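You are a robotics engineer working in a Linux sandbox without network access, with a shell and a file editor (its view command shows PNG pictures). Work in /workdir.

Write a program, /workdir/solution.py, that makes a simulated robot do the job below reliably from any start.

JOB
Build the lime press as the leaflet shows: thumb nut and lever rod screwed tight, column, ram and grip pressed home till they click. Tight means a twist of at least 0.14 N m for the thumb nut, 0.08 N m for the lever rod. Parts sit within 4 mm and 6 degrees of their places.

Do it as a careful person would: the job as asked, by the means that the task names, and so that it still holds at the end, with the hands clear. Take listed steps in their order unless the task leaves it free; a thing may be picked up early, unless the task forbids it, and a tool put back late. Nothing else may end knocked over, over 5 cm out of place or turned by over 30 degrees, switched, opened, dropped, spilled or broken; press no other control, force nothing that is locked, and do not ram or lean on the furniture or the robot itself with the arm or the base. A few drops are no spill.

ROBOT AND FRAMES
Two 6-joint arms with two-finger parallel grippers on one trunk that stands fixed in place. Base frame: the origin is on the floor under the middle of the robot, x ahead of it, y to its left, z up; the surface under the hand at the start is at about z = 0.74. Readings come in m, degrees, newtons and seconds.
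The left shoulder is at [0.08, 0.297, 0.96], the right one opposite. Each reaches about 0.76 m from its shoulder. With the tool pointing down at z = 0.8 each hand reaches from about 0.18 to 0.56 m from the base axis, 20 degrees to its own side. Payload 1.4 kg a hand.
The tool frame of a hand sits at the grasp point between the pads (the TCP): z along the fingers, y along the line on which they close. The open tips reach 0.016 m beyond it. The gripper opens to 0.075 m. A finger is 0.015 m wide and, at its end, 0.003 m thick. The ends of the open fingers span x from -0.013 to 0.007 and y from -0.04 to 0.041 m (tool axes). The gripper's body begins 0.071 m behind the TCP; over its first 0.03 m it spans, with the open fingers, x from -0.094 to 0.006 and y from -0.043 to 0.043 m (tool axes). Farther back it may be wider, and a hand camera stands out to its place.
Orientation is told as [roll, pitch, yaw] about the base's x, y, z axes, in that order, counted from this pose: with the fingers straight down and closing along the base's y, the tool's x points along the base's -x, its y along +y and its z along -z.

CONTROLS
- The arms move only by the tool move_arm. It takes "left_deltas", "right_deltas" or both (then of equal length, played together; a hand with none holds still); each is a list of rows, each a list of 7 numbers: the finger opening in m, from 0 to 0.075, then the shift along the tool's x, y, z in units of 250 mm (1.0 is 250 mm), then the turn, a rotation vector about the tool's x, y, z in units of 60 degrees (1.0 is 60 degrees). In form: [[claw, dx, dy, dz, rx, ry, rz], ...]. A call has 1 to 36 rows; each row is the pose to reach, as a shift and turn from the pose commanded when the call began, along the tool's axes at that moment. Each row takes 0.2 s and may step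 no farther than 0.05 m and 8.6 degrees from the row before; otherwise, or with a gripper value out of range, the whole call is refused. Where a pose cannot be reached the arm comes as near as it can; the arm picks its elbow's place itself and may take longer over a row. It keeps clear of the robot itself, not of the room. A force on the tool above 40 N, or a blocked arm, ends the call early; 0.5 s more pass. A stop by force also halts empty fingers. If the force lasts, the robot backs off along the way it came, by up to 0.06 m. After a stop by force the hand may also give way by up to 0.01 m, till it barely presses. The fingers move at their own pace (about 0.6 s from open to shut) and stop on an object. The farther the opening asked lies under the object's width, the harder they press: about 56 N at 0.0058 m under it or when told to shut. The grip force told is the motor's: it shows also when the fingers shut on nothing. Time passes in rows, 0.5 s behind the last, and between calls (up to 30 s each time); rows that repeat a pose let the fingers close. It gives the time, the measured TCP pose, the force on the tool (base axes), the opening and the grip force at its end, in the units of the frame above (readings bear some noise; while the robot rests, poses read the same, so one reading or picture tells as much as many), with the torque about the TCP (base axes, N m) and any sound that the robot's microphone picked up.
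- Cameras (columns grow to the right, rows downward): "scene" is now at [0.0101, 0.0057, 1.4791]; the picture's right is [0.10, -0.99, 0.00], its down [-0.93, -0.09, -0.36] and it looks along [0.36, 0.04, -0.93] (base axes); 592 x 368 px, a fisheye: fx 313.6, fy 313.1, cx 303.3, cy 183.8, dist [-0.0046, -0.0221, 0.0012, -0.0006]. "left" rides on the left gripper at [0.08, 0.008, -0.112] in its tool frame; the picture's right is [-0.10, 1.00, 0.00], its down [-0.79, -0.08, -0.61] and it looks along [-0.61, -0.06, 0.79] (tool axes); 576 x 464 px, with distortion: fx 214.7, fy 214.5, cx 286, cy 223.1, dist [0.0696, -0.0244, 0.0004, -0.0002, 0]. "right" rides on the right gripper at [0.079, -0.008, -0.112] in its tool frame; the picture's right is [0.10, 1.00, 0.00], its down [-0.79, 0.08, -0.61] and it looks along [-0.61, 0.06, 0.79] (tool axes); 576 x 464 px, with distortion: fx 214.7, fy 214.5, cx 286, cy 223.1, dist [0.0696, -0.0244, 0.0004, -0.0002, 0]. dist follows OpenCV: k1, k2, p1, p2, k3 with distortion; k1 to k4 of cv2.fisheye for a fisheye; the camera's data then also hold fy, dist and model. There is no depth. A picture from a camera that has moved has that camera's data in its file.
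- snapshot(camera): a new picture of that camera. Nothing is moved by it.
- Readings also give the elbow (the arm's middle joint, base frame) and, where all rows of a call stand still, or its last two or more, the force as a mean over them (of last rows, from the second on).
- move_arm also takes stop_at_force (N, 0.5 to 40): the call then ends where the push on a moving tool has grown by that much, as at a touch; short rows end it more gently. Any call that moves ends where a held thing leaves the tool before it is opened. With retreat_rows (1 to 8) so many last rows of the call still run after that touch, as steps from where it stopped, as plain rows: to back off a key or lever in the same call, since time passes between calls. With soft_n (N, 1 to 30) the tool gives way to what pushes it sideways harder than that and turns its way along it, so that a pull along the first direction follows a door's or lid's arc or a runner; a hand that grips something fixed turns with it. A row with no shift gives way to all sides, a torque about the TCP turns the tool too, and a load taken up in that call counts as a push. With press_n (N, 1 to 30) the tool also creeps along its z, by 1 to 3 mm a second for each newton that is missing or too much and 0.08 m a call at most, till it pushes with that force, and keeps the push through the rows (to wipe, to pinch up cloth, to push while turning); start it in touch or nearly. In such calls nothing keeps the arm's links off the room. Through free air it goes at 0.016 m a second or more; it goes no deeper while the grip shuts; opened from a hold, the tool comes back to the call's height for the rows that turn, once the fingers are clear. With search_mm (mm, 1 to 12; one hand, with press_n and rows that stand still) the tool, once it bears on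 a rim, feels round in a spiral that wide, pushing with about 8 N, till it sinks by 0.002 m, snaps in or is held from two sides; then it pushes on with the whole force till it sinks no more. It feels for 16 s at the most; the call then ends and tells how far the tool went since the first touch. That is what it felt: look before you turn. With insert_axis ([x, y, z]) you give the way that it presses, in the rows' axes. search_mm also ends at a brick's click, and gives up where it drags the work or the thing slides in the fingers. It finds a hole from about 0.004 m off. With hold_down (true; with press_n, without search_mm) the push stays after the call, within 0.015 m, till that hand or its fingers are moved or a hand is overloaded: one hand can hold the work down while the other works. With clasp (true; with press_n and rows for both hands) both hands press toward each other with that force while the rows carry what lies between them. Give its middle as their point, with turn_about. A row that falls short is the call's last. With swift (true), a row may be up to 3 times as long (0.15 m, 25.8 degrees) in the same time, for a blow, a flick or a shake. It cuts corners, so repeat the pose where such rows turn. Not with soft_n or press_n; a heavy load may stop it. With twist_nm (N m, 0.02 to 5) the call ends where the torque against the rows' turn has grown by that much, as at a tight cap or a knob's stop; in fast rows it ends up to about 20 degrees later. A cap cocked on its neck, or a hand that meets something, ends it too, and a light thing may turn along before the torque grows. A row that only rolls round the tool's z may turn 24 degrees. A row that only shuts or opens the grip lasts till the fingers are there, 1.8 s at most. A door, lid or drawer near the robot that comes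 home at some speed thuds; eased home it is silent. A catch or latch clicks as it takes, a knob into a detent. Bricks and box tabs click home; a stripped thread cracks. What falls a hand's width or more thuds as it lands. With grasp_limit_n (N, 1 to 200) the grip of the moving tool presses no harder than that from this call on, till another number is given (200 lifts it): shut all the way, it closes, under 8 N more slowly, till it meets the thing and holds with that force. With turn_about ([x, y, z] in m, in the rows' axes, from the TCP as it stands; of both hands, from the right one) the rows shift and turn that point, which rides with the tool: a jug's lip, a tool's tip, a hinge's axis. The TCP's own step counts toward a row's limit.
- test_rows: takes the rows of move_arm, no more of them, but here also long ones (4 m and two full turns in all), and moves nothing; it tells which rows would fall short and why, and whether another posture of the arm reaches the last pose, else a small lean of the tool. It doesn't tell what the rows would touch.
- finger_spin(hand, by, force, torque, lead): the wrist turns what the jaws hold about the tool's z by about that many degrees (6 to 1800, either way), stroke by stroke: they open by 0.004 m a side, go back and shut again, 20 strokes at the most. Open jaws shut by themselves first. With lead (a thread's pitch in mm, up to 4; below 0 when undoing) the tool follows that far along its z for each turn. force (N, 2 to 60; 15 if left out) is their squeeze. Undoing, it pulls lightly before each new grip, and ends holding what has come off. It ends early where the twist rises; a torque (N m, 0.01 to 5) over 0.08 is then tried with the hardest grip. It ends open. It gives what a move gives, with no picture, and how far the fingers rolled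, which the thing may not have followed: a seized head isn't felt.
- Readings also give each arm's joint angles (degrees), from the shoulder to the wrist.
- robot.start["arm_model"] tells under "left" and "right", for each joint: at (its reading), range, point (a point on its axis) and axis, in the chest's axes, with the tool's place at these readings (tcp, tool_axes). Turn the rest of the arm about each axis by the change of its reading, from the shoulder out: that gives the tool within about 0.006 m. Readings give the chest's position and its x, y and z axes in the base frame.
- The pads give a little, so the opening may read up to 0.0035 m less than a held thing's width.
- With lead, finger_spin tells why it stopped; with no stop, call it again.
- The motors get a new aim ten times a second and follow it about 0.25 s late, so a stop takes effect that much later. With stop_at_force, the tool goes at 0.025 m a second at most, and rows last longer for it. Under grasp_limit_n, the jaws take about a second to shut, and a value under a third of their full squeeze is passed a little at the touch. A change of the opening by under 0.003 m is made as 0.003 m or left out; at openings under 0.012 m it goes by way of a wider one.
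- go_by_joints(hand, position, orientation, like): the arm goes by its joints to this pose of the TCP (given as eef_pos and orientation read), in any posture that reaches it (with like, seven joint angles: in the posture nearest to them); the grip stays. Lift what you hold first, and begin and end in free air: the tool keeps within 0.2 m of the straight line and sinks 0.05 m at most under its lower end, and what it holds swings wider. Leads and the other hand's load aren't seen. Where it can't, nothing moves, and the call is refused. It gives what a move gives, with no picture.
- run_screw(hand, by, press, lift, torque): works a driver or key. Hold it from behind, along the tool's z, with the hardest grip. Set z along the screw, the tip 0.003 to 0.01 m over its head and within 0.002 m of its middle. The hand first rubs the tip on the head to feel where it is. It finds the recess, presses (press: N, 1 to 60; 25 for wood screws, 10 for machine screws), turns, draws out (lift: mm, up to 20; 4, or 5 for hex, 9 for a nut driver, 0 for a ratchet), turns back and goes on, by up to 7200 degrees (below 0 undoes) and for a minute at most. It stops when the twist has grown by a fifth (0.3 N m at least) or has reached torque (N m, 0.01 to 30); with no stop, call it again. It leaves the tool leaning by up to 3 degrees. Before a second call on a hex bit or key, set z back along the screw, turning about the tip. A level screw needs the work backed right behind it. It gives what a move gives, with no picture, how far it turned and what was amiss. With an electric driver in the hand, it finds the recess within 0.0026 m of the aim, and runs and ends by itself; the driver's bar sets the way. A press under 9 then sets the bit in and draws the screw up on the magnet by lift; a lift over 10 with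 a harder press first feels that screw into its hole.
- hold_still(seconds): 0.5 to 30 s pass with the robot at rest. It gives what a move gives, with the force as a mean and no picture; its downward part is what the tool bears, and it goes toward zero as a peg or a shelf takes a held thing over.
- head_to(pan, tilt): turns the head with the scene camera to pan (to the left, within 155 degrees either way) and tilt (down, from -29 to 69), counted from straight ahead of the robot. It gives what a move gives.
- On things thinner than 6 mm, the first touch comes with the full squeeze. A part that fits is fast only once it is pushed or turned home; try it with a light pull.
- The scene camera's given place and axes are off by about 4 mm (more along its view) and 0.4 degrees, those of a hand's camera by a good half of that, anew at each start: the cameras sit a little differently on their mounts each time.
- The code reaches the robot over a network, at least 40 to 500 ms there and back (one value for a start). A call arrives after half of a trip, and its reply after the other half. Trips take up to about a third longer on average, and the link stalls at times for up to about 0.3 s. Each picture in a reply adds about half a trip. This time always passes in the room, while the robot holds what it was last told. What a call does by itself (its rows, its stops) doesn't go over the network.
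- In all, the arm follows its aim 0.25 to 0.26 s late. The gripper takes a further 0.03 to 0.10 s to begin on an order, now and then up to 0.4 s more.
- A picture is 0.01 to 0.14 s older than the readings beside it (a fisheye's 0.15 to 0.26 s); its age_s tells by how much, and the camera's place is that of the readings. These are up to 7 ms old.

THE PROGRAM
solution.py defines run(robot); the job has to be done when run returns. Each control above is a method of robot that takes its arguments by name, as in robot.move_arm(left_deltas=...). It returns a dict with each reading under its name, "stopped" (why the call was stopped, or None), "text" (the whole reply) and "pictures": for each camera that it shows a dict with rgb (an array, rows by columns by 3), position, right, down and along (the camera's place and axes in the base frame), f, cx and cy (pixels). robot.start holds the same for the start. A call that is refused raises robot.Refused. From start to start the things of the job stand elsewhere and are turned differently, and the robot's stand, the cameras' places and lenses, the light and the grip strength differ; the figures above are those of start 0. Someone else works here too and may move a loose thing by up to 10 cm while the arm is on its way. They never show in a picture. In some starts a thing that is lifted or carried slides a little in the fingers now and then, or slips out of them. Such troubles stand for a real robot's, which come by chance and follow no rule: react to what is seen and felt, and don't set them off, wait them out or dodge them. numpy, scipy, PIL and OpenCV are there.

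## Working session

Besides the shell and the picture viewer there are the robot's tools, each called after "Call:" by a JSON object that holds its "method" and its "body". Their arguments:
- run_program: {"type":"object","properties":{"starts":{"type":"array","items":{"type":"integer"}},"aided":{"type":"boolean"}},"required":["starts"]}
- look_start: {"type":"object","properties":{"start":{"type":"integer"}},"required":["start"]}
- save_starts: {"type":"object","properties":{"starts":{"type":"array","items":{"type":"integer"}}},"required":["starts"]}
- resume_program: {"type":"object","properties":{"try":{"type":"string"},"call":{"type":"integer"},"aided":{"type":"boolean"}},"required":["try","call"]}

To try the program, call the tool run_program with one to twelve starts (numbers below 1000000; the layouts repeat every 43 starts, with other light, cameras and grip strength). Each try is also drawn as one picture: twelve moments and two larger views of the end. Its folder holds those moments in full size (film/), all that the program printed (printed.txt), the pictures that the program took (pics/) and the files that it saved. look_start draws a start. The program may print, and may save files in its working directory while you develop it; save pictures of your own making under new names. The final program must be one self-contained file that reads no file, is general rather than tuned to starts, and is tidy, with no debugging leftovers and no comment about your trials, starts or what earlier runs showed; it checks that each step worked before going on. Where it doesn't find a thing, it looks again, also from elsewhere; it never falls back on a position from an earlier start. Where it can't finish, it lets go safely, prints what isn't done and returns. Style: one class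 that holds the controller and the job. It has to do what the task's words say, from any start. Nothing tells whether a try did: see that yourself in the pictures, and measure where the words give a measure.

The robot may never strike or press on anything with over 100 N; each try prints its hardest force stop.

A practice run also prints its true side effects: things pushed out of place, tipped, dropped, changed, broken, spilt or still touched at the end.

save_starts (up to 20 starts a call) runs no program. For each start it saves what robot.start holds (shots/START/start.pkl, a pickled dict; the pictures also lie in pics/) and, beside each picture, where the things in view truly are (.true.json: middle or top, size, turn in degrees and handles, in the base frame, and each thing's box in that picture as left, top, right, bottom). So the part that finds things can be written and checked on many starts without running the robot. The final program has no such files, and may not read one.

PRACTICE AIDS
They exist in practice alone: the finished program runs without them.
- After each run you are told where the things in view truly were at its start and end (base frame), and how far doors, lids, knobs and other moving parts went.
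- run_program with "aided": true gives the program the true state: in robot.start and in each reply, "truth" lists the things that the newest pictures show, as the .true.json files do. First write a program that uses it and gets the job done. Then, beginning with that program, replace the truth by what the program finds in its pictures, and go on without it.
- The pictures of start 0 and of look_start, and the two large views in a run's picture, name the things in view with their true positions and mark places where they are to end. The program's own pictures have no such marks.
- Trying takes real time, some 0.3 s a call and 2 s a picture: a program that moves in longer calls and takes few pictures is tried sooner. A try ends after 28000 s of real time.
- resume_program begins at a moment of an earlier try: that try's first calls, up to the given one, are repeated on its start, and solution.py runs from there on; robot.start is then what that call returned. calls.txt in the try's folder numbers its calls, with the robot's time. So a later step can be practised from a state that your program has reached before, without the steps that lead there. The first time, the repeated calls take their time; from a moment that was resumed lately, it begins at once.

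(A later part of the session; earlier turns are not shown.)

```bash
cd /workdir; ls; ls src dev runs; wc -l src/*.py dev/devbot.py
```

```text
__pycache__
dev
pics
runs
shots
solution.py
src
start0
tmp
dev:
build.sh
core.py
devbot.py
e1.py
e2.py
e3.py
e4.py
e5.py
e6.py
e7.py
geo.py
k1.py
k2.py
k3.py
k4.py
k5.py
k6.py
k7.py
kin.py
lathe.py
lib0.py
m2.py
m3.py
m4.py
m5.py
m_base.py
m_base2.py
m_hold.py
m_parts.py
metro.py
p1.py
p2.py
p3.py
p4.py
p5.py
s0.py
s1.py
s2.py
s3.py
s4.py
t1.py
t2.py
t3.py
t4.py
t5.py
t6.py
v1.py
v2.py
v3.py
v4.py
v5.py
v6.py
v7.py
viz.py
x1.py
x10.py
x11.py
x12.py
x13.py
x2.py
x3.py
x4.py
x5.py
x6.py
x7.py
x8.py
x9.py

runs:
002_start0
003_start0
004_start0
005_start0
005_start1
005_start19
006_start0
007_start0
008_start0
009_start0
010_start0
011_start0
012_start0
013_start0
014_start0
015_start0
016_start0
017_start0
018_start0
019_start0
020_start0
021_start0
022_start1
022_start12
022_start13
022_start14
022_start16
022_start17
022_start19
022_start2
022_start3
022_start5
022_start8
022_start9

src:
a_geo.py
b_shapes.py
c_vision.py
d_job.py
e_find.py
e_job.py
  180 src/a_geo.py
  244 src/b_shapes.py
  287 src/c_vision.py
  448 src/d_job.py
  153 src/e_find.py
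  448 src/e_job.py
  110 dev/devbot.py
 1870 total
```

```bash
cd /workdir; cat src/a_geo.py src/b_shapes.py
```

```text
"""Builds the lime press with two soft arms, guided by the head and hand cameras.

Poses are 4 x 4 matrices in metres; shapes are written in millimetres. A part's
origin is the middle of its underside, and its x points from the cup to the column.
"""
import contextlib
import functools
import itertools
from types import SimpleNamespace as Record

import cv2
import numpy as np
from scipy.linalg import block_diag
from scipy.ndimage import binary_fill_holes, gaussian_filter1d, maximum_filter1d, uniform_filter1d
from scipy.spatial import ConvexHull, cKDTree
from scipy.spatial.transform import Rotation

MM = 0.001
DEG = np.pi / 180
TABLE = 0.74
UP = np.array([0.0, 0.0, 1.0])
HANDS = ("left", "right")


# ------------------------------------------------------------------ poses

def rotation(v):
    """Matrix of a rotation vector."""
    return cv2.Rodrigues(np.array(v, float))[0]


def pose(xyz=(0, 0, 0), rot=None):
    T = np.eye(4)
    T[:3, 3] = xyz
    if rot is not None:
        T[:3, :3] = rot
    return T


def upright(x, y, z, yaw=0.0):
    return pose((x, y, z), rotation((0, 0, yaw)))


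def twist(v):
    return pose(v[:3], rotation(v[3:]))


def untwist(T):
    return np.r_[T[:3, 3], Rotation.from_matrix(T[:3, :3]).as_rotvec()]


def inv(T):
    return pose(-T[:3, :3].T @ T[:3, 3], T[:3, :3].T)


def apply(T, points):
    return np.asarray(points) @ T[:3, :3].T + T[:3, 3]


def shifted(T, step):
    return pose(T[:3, 3] + step, T[:3, :3])


def adjoint(T):
    """Carries a twist from the frame of T into the frame that T is given in."""
    R = T[:3, :3]
    return np.block([[R, np.cross(T[:3, 3], R.T).T], [np.zeros((3, 3)), R]])


def yaw_of(T):
    return np.arctan2(T[1, 0] - T[0, 1], T[0, 0] + T[1, 1])


def tilt_of(T):
    return np.arccos(np.clip(T[2, 2], -1, 1))


def level(T):
    return upright(*T[:3, 3], yaw_of(T))


def wrap(angle, period=2 * np.pi):
    return (angle + period / 2) % period - period / 2


def norm(v):
    return np.linalg.norm(v, axis=-1)


def spread(mm, deg):
    """Covariance of a twist from its standard deviations."""
    return np.diag(np.r_[np.ones(3) * mm * MM, np.ones(3) * deg * DEG] ** 2)


def carried(cov, T):
    """A covariance of twists of the frame T, in the frame that T is given in."""
    return adjoint(T) @ cov @ adjoint(T).T


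def nudged(T, frame, step):
    """A pose moved along with a twist of another frame."""
    return frame @ twist(step) @ inv(frame) @ T


def tool_pose(point, azimuth, pitch):
    """The tool at a point, leaning by pitch from straight down toward azimuth."""
    return pose(point, rotation((0, 0, azimuth)) @ rotation((0, np.pi - pitch, 0)))


# ------------------------------------------------------------------ the arm

AXES = (2, 1, 1, 1, 0, 2)
LINKS = np.array([(20, 0, 0), (0, 0, 264), (-60, 0, 245), (0, 0, 74), (0, 0, 0), (44, 0, 166.3)]) * MM
LOW = np.array([-145, -88, 2, -88, -88, -118]) * DEG
HIGH = np.array([145, 118, 175, 88, 88, 118]) * DEG
STIFFNESS = np.array([80.0, 80, 80, 10, 10, 10])
MASSES = np.array([0.0, 1.2, 1.0, 0.5, 0.4, 0.6])


def chain(q):
    """Frames of the six joints and of the tool, seen from the shoulder; q may hold many postures."""
    q = np.asarray(q)
    frames = np.zeros(q.shape[:-1] + (7, 4, 4))
    T = np.eye(4)
    for j, axis in enumerate(AXES):
        a, b = (axis + 1) % 3, (axis + 2) % 3
        turn = np.zeros(q.shape[:-1] + (4, 4)) + np.eye(4)
        turn[..., a, a] = turn[..., b, b] = np.cos(q[..., j])
        turn[..., b, a] = np.sin(q[..., j])
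        turn[..., a, b] = -turn[..., b, a]
        frames[..., j, :, :] = T = T @ turn
        T = T @ pose(LINKS[j])
    frames[..., 6, :, :] = T
    return frames


def joint_axes(frames):
    return np.stack([frames[..., j, :3, axis] for j, axis in enumerate(AXES)], -2)


def jacobian(q):
    frames = chain(q)
    axes = joint_axes(frames)
    return np.vstack([np.cross(axes, frames[6, :3, 3] - frames[:6, :3, 3]).T, axes.T])


def weight_torque(q):
    """What the arm's own weight does to each joint."""
    frames = chain(q)
    points = frames[..., :3, 3]
    middles = (points[..., :6, :] + points[..., 1:, :]) / 2
    beyond = np.triu(np.ones((6, 6))) * MASSES
    lever = beyond @ middles - beyond.sum(1)[:, None] * points[..., :6, :]
    return (np.cross(lever, -9.81 * UP) * joint_axes(frames)).sum(-1)


def posture(T):
    """Joint angles (elbow up) for tool poses seen from the shoulder; NaN where out of reach."""
    R = T[..., :3, :3]
    wrist = T[..., :3, 3] - R @ LINKS[5]
    swing = np.arctan2(wrist[..., 1], wrist[..., 0])
    c, s = np.cos(swing)[..., None], np.sin(swing)[..., None]
    out, across = c * R[..., 0, :] + s * R[..., 1, :], c * R[..., 1, :] - s * R[..., 0, :]
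    lean = np.pi + np.arctan2(-out[..., 2], -R[..., 2, 2])
    x = norm(wrist[..., :2]) - LINKS[0, 0] - LINKS[3, 2] * np.sin(lean)
    z = wrist[..., 2] - LINKS[3, 2] * np.cos(lean)
    upper, fore = norm(LINKS[1]), norm(LINKS[2])
    cosine = (x * x + z * z - upper ** 2 - fore ** 2) / (2 * upper * fore)
    bend = np.arccos(np.where(np.abs(cosine) <= 1, cosine, np.nan))
    shoulder = np.arctan2(x, z) - np.arctan2(fore * np.sin(bend), upper + fore * np.cos(bend))
    elbow = bend - np.arctan2(LINKS[2, 0], LINKS[2, 2])
    return np.stack([swing, shoulder, elbow, lean - shoulder - elbow,
                     -np.arcsin(np.clip(across[..., 2], -1, 1)), np.arctan2(across[..., 0], across[..., 1])], -1)


def leeway(q):
    """Angle left to the nearest joint end, a stretched elbow or a wrist over the shoulder."""
    room = np.minimum(q - LOW, HIGH - q).min(-1)
    wrist = norm(chain(np.nan_to_num(q))[..., 5, :2, 3])
    return np.nan_to_num(np.minimum(np.minimum(room, q[..., 2] - 24 * DEG), (wrist - 0.07) * 5), nan=-1)


# ------------------------------------------------------------------ shapes
# An edge is sampled as rows of point and direction. A solid is a box or a cone:
# (is round, x, y, half length, half width, bottom, top, narrowing per height).

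def line(a, b):
    a, b = np.array(a, float), np.array(b, float)
    count = max(2, int(norm(b - a) / 2) - 1)
    steps = np.arange(1, count + 1)[:, None] / (count + 1)
    return np.hstack([a + steps * (b - a), np.tile((b - a) / norm(b - a), (count, 1))])


def circle(r, z, x=0, y=0, first=0, last=360):
    count = max(4, int((last - first) * DEG * r / 2))
    a = (first + (last - first) * (np.arange(count) + 0.5) / count) * DEG
    return np.stack([x + r * np.cos(a), y + r * np.sin(a), z + 0 * a, -np.sin(a), np.cos(a), 0 * a], 1)


def rectangle(hx, hy, z, x=0, y=0, r=0):
    edges = [line((x + s * (hx - r), y + s * hy, z), (x - s * (hx - r), y + s * hy, z)) for s in (1, -1)]
    edges += [line((x + s * hx, y - s * (hy - r), z), (x + s * hx, y + s * (hy - r), z)) for s in (1, -1)]
    if r:
        edges += [circle(r, z, x + a * (hx - r), y + b * (hy - r), 90 * k, 90 * k + 90)
                  for k, (a, b) in enumerate(((1, 1), (-1, 1), (-1, -1), (1, -1)))]
    return np.vstack(edges)


def square(half, z, x=0, y=0):
    return rectangle(half, half, z, x, y)


def corners(half, z0, z1, x=0, top=None):
    top = top or half
    return np.vstack([line((x + a * half, b * half, z0), (x + a * top, b * top, z1))
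                      for a in (-1, 1) for b in (-1, 1)])


def box(hx, hy, z0, z1, x=0, y=0, taper=0):
    return (0, x, y, hx, hy, z0, z1, taper / (z1 - z0))


def cone(r0, r1, z0, z1, x=0, y=0):
    return (1, x, y, r0, r0, z0, z1, (r0 - r1) / (z1 - z0))


def turned(*profile):
    """Cones along a profile of (radius, height)."""
    return [cone(r0, r1, z0, z1) for (r0, z0), (r1, z1) in zip(profile, profile[1:]) if z1 > z0]


def shape(solids, edges=(), fillet=None):
    """A fillet is (centre line, radius) of a rounded upper edge, which shows only as an outline."""
    solids = np.array(solids, float) * [1, MM, MM, MM, MM, MM, MM, 1]
    low = np.c_[solids[:, 1:3] - solids[:, 3:5], solids[:, 5]].min(0)
    high = np.c_[solids[:, 1:3] + solids[:, 3:5], solids[:, 6]].max(0)
    return Record(solids=solids, edges=np.vstack([np.zeros((0, 6)), *edges]) * [MM, MM, MM, 1, 1, 1], fillet=fillet,
                  middle=(low + high) / 2, size=high - low, skin=skin(solids), hulls=[skin([s]) for s in solids])


def skin(solids):
    """Points on the surface of solids."""
    points = []
    for is_round, x, y, hx, hy, z0, z1, taper in solids:
        for z in np.linspace(z0, z1, 2 + int((z1 - z0) / 0.02)):
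            less = taper * (z - z0)
            count = 8 + 8 * int(max(hx, hy) / 0.016)
            a = np.arange(count) * 2 * np.pi / count
            ring = np.c_[np.cos(a), np.sin(a)]
            ring = ring if is_round else ring / np.abs(ring).max(1)[:, None]
            points.append(np.c_[ring * (hx - less, hy - less) + (x, y), np.full(count, z)])
    return np.vstack(points)


def distance(solids, points):
    """Distance of points from the nearest solid, negative inside."""
    is_round, x, y, hx, hy, z0, z1, taper = solids.T
    dx, dy, z = np.abs(points[..., :1] - x), np.abs(points[..., 1:2] - y), points[..., 2:]
    less = taper * (np.clip(z, z0, z1) - z0)
    a = np.where(is_round, np.hypot(dx, dy), dx) - hx + less
    b = np.where(is_round, -1, dy - hy + less)
    c = np.maximum(z0 - z, z - z1)
    outside = np.sqrt(np.maximum(a, 0) ** 2 + np.maximum(b, 0) ** 2 + np.maximum(c, 0) ** 2)
    return (outside + np.minimum(np.maximum(np.maximum(a, b), c), 0)).min(-1)


def hidden(solids, points, eye, grow=-0.25 * MM):
    """Which points have a solid between them and the eye."""
    ray = eye - points + 1e-12
    result = np.zeros(len(points), bool)
    for is_round, x, y, hx, hy, z0, z1, taper in solids:
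        a, b = (z0 - grow - points[:, 2]) / ray[:, 2], (z1 + grow - points[:, 2]) / ray[:, 2]
        enter, leave = np.maximum(np.minimum(a, b), 0), np.minimum(np.maximum(a, b), 1)
        px, py = points[:, 0] - x, points[:, 1] - y
        less, rate = taper * (points[:, 2] - z0) - grow, taper * ray[:, 2]
        if is_round:
            r = hx - less
            A = ray[:, 0] ** 2 + ray[:, 1] ** 2 - rate ** 2 + 1e-15
            B = px * ray[:, 0] + py * ray[:, 1] + r * rate
            t = np.array([enter, leave, np.clip(-B / A, enter, np.maximum(enter, leave))])
            result |= (enter < leave) & (((A * t + 2 * B) * t + px ** 2 + py ** 2 - r ** 2).min(0) < 0)
            continue
        for p, d, half in ((px, ray[:, 0], hx), (-px, -ray[:, 0], hx), (py, ray[:, 1], hy), (-py, -ray[:, 1], hy)):
            t = (half - less - p) / (d + rate)
            leave = np.where(d + rate > 0, np.minimum(leave, t), leave)
            enter = np.where(d + rate < 0, np.maximum(enter, t), enter)
        result |= enter < leave
    return result


def contours(form, eye):
    """The edges of a shape and its outlines from this eye, without those that it hides itself."""
    edges = [form.edges]
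    for is_round, x, y, r, _, z0, z1, taper in form.solids:
        cosine = (r - taper * (eye[2] - z0)) / (np.hypot(eye[0] - x, eye[1] - y) + 1e-9)
        if is_round and abs(cosine) < 1 and z1 - z0 > 2.5 * MM:
            for a in np.arctan2(eye[1] - y, eye[0] - x) + np.array([-1, 1]) * np.arccos(cosine):
                ends = [((x + radius * np.cos(a)) / MM, (y + radius * np.sin(a)) / MM, z / MM)
                        for radius, z in ((r, z0), (r - taper * (z1 - z0), z1))]
                edges.append(line(*ends) * [MM, MM, MM, 1, 1, 1])
    if form.fillet:
        middle, along = form.fillet[0][:, :3] * MM, form.fillet[0][:, 3:]
        normal = np.cross(along, eye - middle)
        normal *= np.sign(normal[:, 2:]) / norm(normal)[:, None]
        outward = (normal * np.cross(along, UP)).sum(1) > 0
        edges.append(np.hstack([middle + form.fillet[1] * MM * normal, along])[outward])
    edges = np.vstack(edges)
    return edges[~hidden(form.solids, edges[:, :3], eye)]


def resting_poses(form, symmetry):
    """The ways in which a shape can lie on the table over the origin, upright first."""
    centre = form.skin.mean(0)
    faces = ConvexHull(form.skin - centre).equations
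    stable = faces[(-faces[:, 3:] * faces[:, :3] @ faces[:, :3].T + faces[:, 3]).max(1) < 0.3 * MM]
    downs = [-UP]
    for down in stable[np.argsort(-stable[:, 3]), :3]:
        down = down if symmetry else np.array([norm(down[:2]), 0, down[2]])
        if all(norm(down - other if symmetry == 1 else down[2:] - other[2:]) > 0.35 for other in downs):
            downs.append(down)
    poses = []
    for down in downs:
        T = pose(rot=Rotation.align_vectors([-UP], [down])[0].as_matrix())
        poses.append(shifted(T, [*-apply(T, form.middle)[:2], TABLE - apply(T, form.skin)[:, 2].min()]))
    return poses


SHAPES = {
    "base": shape(
        [box(59, 63, 0, 19), box(83, 39, 0, 19), box(77, 57, 0, 19), box(18.5, 18.5, 20, 47.2, 50, taper=2.7),
         cone(28.4, 28.4, 20, 26.2, -25)],
        [square(18.5, 20, 50), square(15.8, 47.6, 50), square(9.6, 47.3, 50), corners(18.5, 20, 47.6, 50, 15.8),
         circle(28.4, 26.2, -25), circle(25, 26.2, -25), circle(28.4, 20, -25)],
        fillet=(rectangle(80.9, 60.9, 16.5, r=22.5), 3.5)),
    "holder": shape(
        [box(105, 34, 0, 14), box(14.8, 14.8, 14, 54, -72), cone(22, 22, 14, 36, -6),
         cone(9.7, 9.7, 14, 40, 48), cone(9.7, 9.7, 14, 36, 88)],
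        [rectangle(108, 36, 14, r=8), rectangle(108, 36, 0, r=8), square(14.8, 54, -72), square(14.8, 14, -72),
         corners(14.8, 14, 54, -72), circle(22, 14, -6), circle(9.7, 40, 48), circle(9.7, 14, 48),
         circle(9.7, 36, 88), circle(9.7, 14, 88)]),
    "leaflet": shape([box(1, 212, 0, 302), box(30, 212, 30, 302, 30)]),
    "column": shape(
        [box(9, 9, 0, 184), box(13, 13, 72, 80), cone(4, 4, 184, 198)],
        [corners(9, 2, 72), corners(9, 80, 182), square(9, 1), square(13, 72), square(13, 80), corners(13, 72, 80),
         square(9, 183), circle(3.3, 198)]),
    "cup": shape(
        turned((24, 0), (25.7, 54)),
        [circle(25.7, 53.9), circle(24, 0.1)]),
    "ring arm": shape(
        [box(16, 16, 0, 34), box(15, 11, 0, 9, -30), cone(33, 33, 0, 9, -75)],
        [square(16, 34), square(16, 0), square(9.5, 34), corners(16, 0, 34), circle(26.6, 9, -75)]
        + [circle(33, z, -75, 0, 20, 340) for z in (0, 9)]
        + [line((-44, y, z), (-16, y, z)) for y in (-11, 11) for z in (0, 9)]),
    "funnel": shape(
        turned((4.8, 0), (4.8, 7.2), (25, 17.1), (25, 28), (28.1, 28), (28.1, 40)),
        [circle(27.5, 40), circle(28.1, 28), circle(25, 17.1), circle(4.8, 0)]),
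    "strainer": shape(
        turned((25, 0), (25, 5.5), (28.4, 5.5), (28.4, 17), (11.5, 17), (3, 25)),
        [circle(28, 17), circle(28.4, 5.5), circle(25, 0)]),
    "dome": shape(
        turned((22.8, 0), (23.2, 10), (22.4, 18), (18.6, 24), (13.5, 28.5), (9.4, 28.5), (9.4, 40)),
        [circle(22.8, 0), circle(9.3, 40), circle(6.4, 40), circle(9.4, 28.6)]),
    "sleeve": shape(
        [box(13, 13, 0, 38)],
        [square(13, 38), square(13, 0), square(10, 38), corners(13, 0, 38)]),
    "gear head": shape(
        [box(15.7, 15.7, 0, 32), box(30, 12.7, 2.3, 31, -45), cone(14, 14, 0, 32, -75),
         box(12, 12, 2.7, 10.2, -40, -26), cone(11, 11, 10.2, 30, -40, -26)],
        [square(15.7, 32), square(15.7, 0), square(9.3, 32), corners(15.7, 0, 32), circle(5, 31, -75),
         circle(11, 30, -40, -26), circle(4.5, 29, -40, -26), square(12, 2.7, -40, -26), square(12, 10.2, -40, -26)]
        + [circle(14, z, -75, 0, 65, 295) for z in (0, 32)]
        + [line((-69, y, z), (-16, y, z)) for y in (-12.7, 12.7) for z in (2.3, 31)]),
    "nut": shape(
        turned((9.1, 0), (9.1, 3.6), (13.5, 3.6), (13.5, 14.8), (11.1, 17.4)),
        [circle(9.1, 0), circle(13.5, 3.6), circle(13.5, 14.8), circle(11.1, 17.4)]),
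    "ram": shape(
        turned((4.9, 0), (4.9, 72.2), (8.9, 72.2), (8.9, 83.8), (6.9, 86)),
        [circle(8.9, 72.2), circle(8.9, 83.8), circle(6.9, 86), circle(3.6, 0)]),
    "rod": shape(
        turned((4, 0), (4, 26), (8, 26), (8, 56), (4.8, 56), (4.8, 96), (3.2, 98)),
        [circle(8, 26), circle(8, 56), circle(3.2, 98), circle(3.2, 0)]),
    "grip": shape(
        turned((10.7, 0), (12.3, 49.2), (6.9, 53.9)),
        [circle(10.3, 0), circle(6.9, 53.9)]),
}

# A finger in slices across the tool's z: (z, least x, thickness); its flat side lies at x = 6.
FINGER = np.array([(16, -5, 3.5), (8, -10, 5.2), (0, -17, 6.5), (-10, -26.4, 8.5), (-20, -36, 12.8),
                   (-30, -49, 16.9), (-38, -62, 21), (-45, -110, 25), (-58, -110, 25)]) * MM
HAND_BOXES = np.array([[(-96, -44, -100), (6, 44, -64)], [(-75, -31, -195), (-13, 31, -100)]]) * MM


def finger_outline(opening):
    """The fingertips as the hand's own camera sees them, in the tool frame."""
    edges = []
    for side in (-1, 1):
        y = side * opening / 2 / MM
        outer = [(6, y + side * thick, z) for z, _, thick in FINGER[:6] / MM]
        inner = [(least, y + side * max(0, -z) * 0.075, z) for z, least, _ in FINGER[:5] / MM]
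        edges += [line(a, b) for path in (outer, inner) for a, b in zip(path, path[1:])]
        edges.append(line((6, y, 17.9), (6, y + 3 * side, 17.9)))
    return shape([box(31, 31, -195, -100, -44)], edges)


def finger_slices(opening):
    """Corner points of both fingers, by finger and slice."""
    return np.array([[[(x, side * (opening / 2 + t), z) for x in (least, 6 * MM) for t in (0, thick)]
                      for z, least, thick in FINGER] for side in (-1, 1)])


@functools.lru_cache(None)
def hand_balls(opening):
    """The hand as balls (x, y, z, radius) in the tool frame."""
    balls = []
    for side, z in itertools.product((-1, 1), np.r_[15, 10, 5, 0, -6, -12, -19, -26, -33, -40, -51] * MM):
        least, thick = (np.interp(-z, -FINGER[:, 0], FINGER[:, k]) for k in (1, 2))
        r = min(thick / 2, 7 * MM)
        for x in np.linspace(least + r, 6 * MM - r, 2 + int(-least / (r + 8 * MM))):
            balls += [(x, side * (opening / 2 + y), z, r) for y in {r, thick - r}]
    for x, y in itertools.product(np.linspace(-79, -9, 5), np.linspace(-27, 27, 4)):
        balls.append((x * MM, y * MM, -0.081, 0.019))
    balls += [(-0.044, 0, z, 0.034) for z in (-0.11, -0.14, -0.17)]
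    balls += [(x, 0, -0.12, 0.008) for x in np.arange(0, 0.07, 0.012)] + [(0.088, 0, -0.12, 0.022)]
    return np.array(balls)
```

```bash
cd /workdir; cat src/c_vision.py
```

```text
# ------------------------------------------------------------------ pictures

def project(view, points):
    """Pixels of points given in the camera's frame."""
    depth = np.maximum(points[..., 2], 1e-3)
    x, y, d = points[..., 0] / depth, points[..., 1] / depth, view.dist
    r2 = x * x + y * y + 1e-18
    if view.fisheye:
        t = np.arctan(np.sqrt(r2))
        scale = t * np.polyval([*d[::-1], 1], t * t) / np.sqrt(r2)
        u, v = x * scale, y * scale
    else:
        r2 = np.minimum(r2, 3.2)
        scale = 1 + r2 * (d[0] + r2 * (d[1] + r2 * d[4]))
        u = x * scale + 2 * d[2] * x * y + d[3] * (r2 + 2 * x * x)
        v = y * scale + d[2] * (r2 + 2 * y * y) + 2 * d[3] * x * y
    return np.stack([u, v], -1) * view.focal + view.centre


def make_view(picture):
    rgb = np.ascontiguousarray(picture["rgb"][..., :3])
    red, green, blue = cv2.split(cv2.GaussianBlur(rgb.astype(np.float32), (0, 0), 0.5))
    axes = Rotation.from_matrix(np.array([picture["right"], picture["down"], picture["along"]]).T)
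    return Record(rgb=rgb, tones=np.dstack([(red + green + blue) / 3, 1.5 * (green - red), red - blue]),
                  focal=np.array([picture["f"], picture["fy"]]), centre=np.array([picture["cx"], picture["cy"]]),
                  dist=picture["dist"], fisheye=picture["model"] == "fisheye",
                  pose=pose(picture["position"], axes.as_matrix()),
                  free=cv2.copyMakeBorder(np.ones((rgb.shape[0] - 8, rgb.shape[1] - 8), np.uint8), 4, 4, 4, 4, 0))


def block_out(view, points, grow=2):
    """Marks what a convex body, given by its corners in the world, covers in the picture."""
    points = apply(inv(view.pose), points)
    steps = np.linspace(0, 1, 4)[:, None, None, None]
    points = (points[:, None] * steps + points[None] * (1 - steps)).reshape(-1, 3)
    points = points[points[:, 2] > 0.3 * norm(points)]
    if len(points) > 2:
        hull = cv2.convexHull(project(view, points).round().astype(np.int32))
        cv2.fillConvexPoly(view.free, hull, 0)
        cv2.polylines(view.free, [hull], True, 0, 2 * grow)


def block_out_hand(view, tool, opening):
    for finger in finger_slices(opening):
        for k in range(len(finger) - 1):
            block_out(view, apply(tool, finger[k:k + 2].reshape(-1, 3)))
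    for ends in HAND_BOXES:
        block_out(view, apply(tool, list(itertools.product(*ends.T))))


def is_free(view, points):
    """Whether points in the camera's frame show in the picture, with no hand before them."""
    u, v = project(view, points).round().astype(int).T
    rows, columns = view.free.shape
    return (points[:, 2] > 0.02) & (view.free[np.clip(v, 0, rows - 1), np.clip(u, 0, columns - 1)] > 0)


def visible_edges(view, bodies, others=()):
    """World rows of point and direction on the edges of (shape, pose) bodies that the view should show."""
    eye, found = view.pose[:3, 3], []
    for form, T in bodies:
        edges = contours(form, apply(inv(T), eye))
        edges = np.hstack([apply(T, edges[:, :3]), edges[:, 3:] @ T[:3, :3].T])
        edges = edges[is_free(view, apply(inv(view.pose), edges[:, :3]))]
        for other, place in (*bodies, *others):
            if other is not form:
                back = inv(place)
                edges = edges[~hidden(other.solids, apply(back, edges[:, :3]), apply(back, eye))]
        found.append(edges)
    return np.vstack(found)


def edge_profiles(view, edges, frame, reach):
    """For each edge point: the contrast at offsets across it, and its pixels of travel per twist of frame."""
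    to_camera = inv(view.pose)
    points = apply(to_camera, edges[:, :3])
    pixels = project(view, points)
    slope = np.stack([project(view, points + 1e-5 * axis) - pixels for axis in to_camera[:3, :3].T], -1) / 1e-5
    along = (slope @ edges[:, 3:, None])[..., 0]
    along /= norm(along)[:, None] + 1e-9
    across = along[:, ::-1] * [1, -1]
    pull = (across[:, None] @ slope)[:, 0]
    travel = np.hstack([pull @ frame[:3, :3], np.cross(edges[:, :3] - frame[:3, 3], pull) @ frame[:3, :3]])
    offsets = np.arange(-2 * reach - 1, 2 * reach + 2) / 2
    tones = 0
    for step in (-1, 0, 1):
        at = (pixels[:, None] + across[:, None] * offsets[:, None] + along[:, None] * step).astype(np.float32)
        tones = tones + cv2.remap(view.tones, at, None, cv2.INTER_CUBIC, borderMode=cv2.BORDER_REPLICATE) / 3
    light = uniform_filter1d(tones[..., 0], 9, axis=1)[:, 1:-1] + 20
    return offsets[1:-1], norm(tones[:, 2:] - tones[:, :-2]) / light, travel


def search_twist(offsets, contrast, travel, cov):
    """The twist that lays most edge points on contrast, found by narrowing down random trials."""
    random = np.random.default_rng(0)
    strength, rows = contrast / (contrast + 0.05), np.arange(len(travel))
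    mean, root, rarity = np.zeros(6), np.linalg.cholesky(cov), np.linalg.inv(cov)
    for blur in offsets[-1] * np.array([0.3, 0.2, 0.14, 0.1, 0.07, 0.05, 0.03]) + 0.4:
        smooth = gaussian_filter1d(maximum_filter1d(strength, int(blur) + 1, axis=1), blur, axis=1)
        trials = mean + random.standard_normal((1500, 6)) @ root.T
        at = np.clip((2 * (trials @ travel.T - offsets[0]) + 0.5).astype(int), 0, len(offsets) - 1)
        score = smooth[rows, at].mean(1) - 0.002 * (trials @ rarity * trials).sum(1)
        best = trials[np.argsort(-score)[:70]]
        mean, root = best.mean(0), np.linalg.cholesky(1.5 * np.cov(best.T) + 1e-6 * cov)
    return mean


def fit(view, bodies, frame, cov, others=()):
    """Lays the edges of (shape, pose) bodies on the picture's, moving them together by a twist of frame.

    cov is what is believed of that twist beforehand. The result holds the twist, the information that
    the picture gives about it, the share of the edges that was found, and how many were looked for.
    """
    step, rarity = np.zeros(6), np.linalg.inv(cov)
    result = Record(step=step, info=np.zeros((6, 6)), share=0.0, count=0)
    reach, searches = 24, 0
    for window in (0, 0, 3, 2, 2):
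        moved = frame @ twist(step)
        edges = visible_edges(view, [(form, moved @ inv(frame) @ T) for form, T in bodies], others)
        if len(edges) < 12:
            return result
        edges = edges[::1 + len(edges) // 500]
        offsets, contrast, travel = edge_profiles(view, edges, moved, window or reach)
        if not window:
            left = cov * (0.1 if searches else 1)
            doubt = np.sqrt(np.percentile((travel @ left * travel).sum(1), 90))
            if doubt > 0.8:
                keep = np.abs(offsets) <= 3 * doubt + 2
                step = step + search_twist(offsets[keep], contrast[:, keep], travel, left)
            reach, searches = int(min(24, doubt + 4)), searches + 1
            continue
        before, here, after = contrast[:, :-2], contrast[:, 1:-1], contrast[:, 2:]
        peaks = here * (here >= before) * (here > after) * np.exp(-(offsets[1:-1] / window) ** 2)
        k, rows = peaks.argmax(1), np.arange(len(edges))
        a, b, c = before[rows, k], here[rows, k], after[rows, k]
        gap = offsets[1:-1][k] + 0.5 * np.clip(0.5 * (a - c) / (a - 2 * b + c - 1e-9), -0.5, 0.5)
        trust = (peaks[rows, k] > 0) * (b > 0.015) * b / (b + 0.04)
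        change = np.zeros(6)
        for _ in range(6):
            weight = trust / (1 + ((gap - travel @ change) / (0.25 * window)) ** 2)
            scaled = travel.T * weight / 0.4 ** 2 / max(3, len(edges) / 40)
            info = scaled @ travel
            change = np.linalg.solve(info + rarity, scaled @ gap - rarity @ step)
        step = step + change
    return Record(step=step, info=info, share=weight.mean(), count=len(edges))


# ------------------------------------------------------------------ the table from above

CELL = 0.002
AREA = np.array([(0.1, -0.62), (0.95, 0.72)])


def from_above(view, height):
    """The picture laid on a level plane over the table (rows along x, columns along y), and what of it shows."""
    x, y = np.meshgrid(*(np.arange(a, b, CELL) for a, b in AREA.T), indexing="ij")
    at = project(view, apply(inv(view.pose), np.dstack([x, y, np.full_like(x, TABLE + height)]))).astype(np.float32)
    return (cv2.remap(view.rgb, at, None, cv2.INTER_LINEAR).astype(np.float32),
            cv2.remap(view.free, at, None, cv2.INTER_NEAREST) > 0)


def is_green(rgb):
    return rgb[..., 1] > 1.17 * np.maximum(rgb[..., 0], rgb[..., 2]) + 2


def blobs(mask):
    """The table positions of the cells of each connected patch."""
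    count, labels = cv2.connectedComponents(mask.astype(np.uint8))
    return [np.argwhere(labels == k) * CELL + AREA[0] for k in range(1, count)]


def find_base(view):
    """The base is the one large green plate; gives its pose, or None."""
    rgb, shown = from_above(view, 0.018)
    green = cv2.morphologyEx((is_green(rgb) & shown).astype(np.uint8), cv2.MORPH_CLOSE, np.ones((7, 7)))
    best = Record(share=0.3, pose=None)
    for cells in blobs(cv2.morphologyEx(green, cv2.MORPH_OPEN, np.ones((25, 25)))):
        if not 0.015 < len(cells) * CELL ** 2 < 0.028:
            continue
        long_side = np.linalg.eigh(np.cov(cells.T))[1][:, 1]
        for sense in (1, -1):
            T = upright(*cells.mean(0), TABLE, np.arctan2(sense * long_side[1], sense * long_side[0]))
            seen = fit(view, [(SHAPES["base"], T)], T, spread(np.array([5, 5, 0.01]), np.array([0.01, 0.01, 4])))
            if seen.share > best.share:
                best = Record(share=seen.share, pose=level(T @ twist(seen.step)))
    return best.pose


# ------------------------------------------------------------------ finding loose things

BENCH = np.array([(-0.245, -0.4), (0.53, 0.48)])
LEAN = 28 * DEG


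def pixels_of(view, points):
    return project(view, apply(inv(view.pose), points))


def bench_grid(base, step):
    """Points on the part of the table that belongs to this job."""
    x, y = np.meshgrid(*(np.linspace(a, b, int((b - a) / step)) for a, b in BENCH.T))
    return apply(base, np.dstack([x, y, 0 * x]))


def materials(view, base):
    """Masks of what each pixel shows, judged by its tone against the table's wood."""
    tone = np.log(cv2.GaussianBlur(view.rgb.astype(np.float32), (0, 0), 0.6) + 4)
    points = bench_grid(base, 0.01).reshape(-1, 3)
    u, v = pixels_of(view, points[is_free(view, apply(inv(view.pose), points))]).round().astype(int).T
    red, green, blue = np.moveaxis(tone - np.median(tone[v, u], 0), -1, 0)
    light, painted = (red + green + blue) / 3, 2 * green - red - blue > 0.25
    apart = cv2.dilate(painted.astype(np.uint8), np.ones((3, 3))) == 0
    return {"green": painted, "brown": (green - red < -0.08) & (light < -0.2), "black": (light < -0.7) & apart,
            "steel": ((blue - red > 0.2) | (light < -0.7)) & apart}


def silhouette(view, form, T, depth=np.inf):
    """What a shape covers in the picture, each of its solids down to this depth under its top."""
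    mask = np.zeros_like(view.free)
    for points in (apply(T, hull) for hull in form.hulls):
        points[:, 2] = np.maximum(points[:, 2], points[:, 2].max() - depth)
        points = apply(inv(view.pose), points)
        if points[:, 2].min() > 0.02:
            cv2.fillConvexPoly(mask, cv2.convexHull((8 * project(view, points)).astype(np.int32)), 1, 8, 3)
    return mask


def find_leaflet(view, base):
    """The pose of the leaflet, from the border between its paper and the table; None if there is none."""
    masks = materials(view, base)
    paper = cv2.blur((masks["steel"] | masks["green"]).astype(np.float32), (3, 3))
    inside = [(0, y, 0.008) for y in np.linspace(-0.2, 0.2, 15)]
    inside += [(0, y, z) for y in (-0.204, 0.204) for z in np.linspace(0.02, 0.12, 5)]
    outside = np.array(inside) + ([(0, 0, -0.016)] * 15 + [(0, -0.014, 0)] * 5 + [(0, 0.014, 0)] * 5)
    places = np.array([(x, y, 0) for x in np.arange(0.1, 0.32, 0.004) for y in np.arange(-0.15, 0.3, 0.005)])
    best = Record(score=0.5, pose=None)
    for yaw in np.arange(-20, 21, 2) * DEG:
        T = base @ upright(0, 0, 0, yaw) @ pose(rot=rotation((0, LEAN, 0)))
        at = pixels_of(view, apply(T, np.vstack([inside, outside])) + places[:, None]).astype(np.float32)
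        scores = cv2.remap(paper, at, None, cv2.INTER_LINEAR) @ np.repeat([1, -1], len(inside)) / len(inside)
        if scores.max() > best.score:
            best = Record(score=scores.max(), pose=shifted(T, places[scores.argmax()]))
    return best.pose


def plane_point(view, pixel, height):
    """Where the ray through a pixel meets a level plane."""
    xy = (np.asarray(pixel) - view.centre) / view.focal
    for _ in range(12):
        xy += (pixel - project(view, np.r_[xy, 1])) / view.focal
    ray = view.pose[:3, :3] @ np.r_[xy, 1]
    return view.pose[:3, 3] + ray * (height - view.pose[2, 3]) / ray[2]


def open_table(view, base, bodies):
    """The pixels that show the bare table or something unknown on it."""
    grid, mask = bench_grid(base, 0.02), np.zeros_like(view.free)
    border = np.vstack([grid[0], grid[:, -1], grid[-1, ::-1], grid[::-1, 0]])
    cv2.fillPoly(mask, [pixels_of(view, border).round().astype(np.int32)], 1)
    for form, T in bodies:
        mask[cv2.dilate(silhouette(view, form, T), np.ones((5, 5))) > 0] = 0
    return mask & view.free


def patches(mask, least=14):
    """The larger connected patches of a mask, with small gaps and all holes filled."""
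    mask = binary_fill_holes(cv2.morphologyEx(mask.astype(np.uint8), cv2.MORPH_CLOSE, np.ones((3, 3))))
    count, labels, stats, _ = cv2.connectedComponentsWithStats(
        cv2.morphologyEx(mask.astype(np.uint8), cv2.MORPH_OPEN, np.ones((2, 2))))
    return [labels == k for k in range(1, count) if stats[k, cv2.CC_STAT_AREA] >= least]


def overlay(view, patch, shown, form, rest, depth):
    """Slides a shape in a resting pose over a patch; gives the best overlap and the pose at it."""
    middle = np.argwhere(patch).mean(0)[::-1]
    height = max(apply(rest, form.middle)[2], apply(rest, form.skin)[:, 2].max() - depth)
    mask = silhouette(view, form, shifted(rest, plane_point(view, middle, height) * (1, 1, 0)), depth)
    u, v, w, h = cv2.boundingRect(mask)
    reach = max(w, h) // 2
    windows = (np.pad(image, reach)[v:v + h + 2 * reach, u:u + w + 2 * reach] for image in (patch, shown))
    common, seen = (cv2.matchTemplate(window.astype(np.float32), mask[v:v + h, u:u + w].astype(np.float32),
                                      cv2.TM_CCORR) for window in windows)
    scores = common / (patch.sum() + np.maximum(0.85 * np.maximum(seen, 0.3 * mask.sum()) - common, 0))
    best = np.argwhere(scores > scores.max() - 0.01).mean(0)[::-1] - reach
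    return scores.max(), shifted(rest, plane_point(view, middle + best, height) * (1, 1, 0))
```

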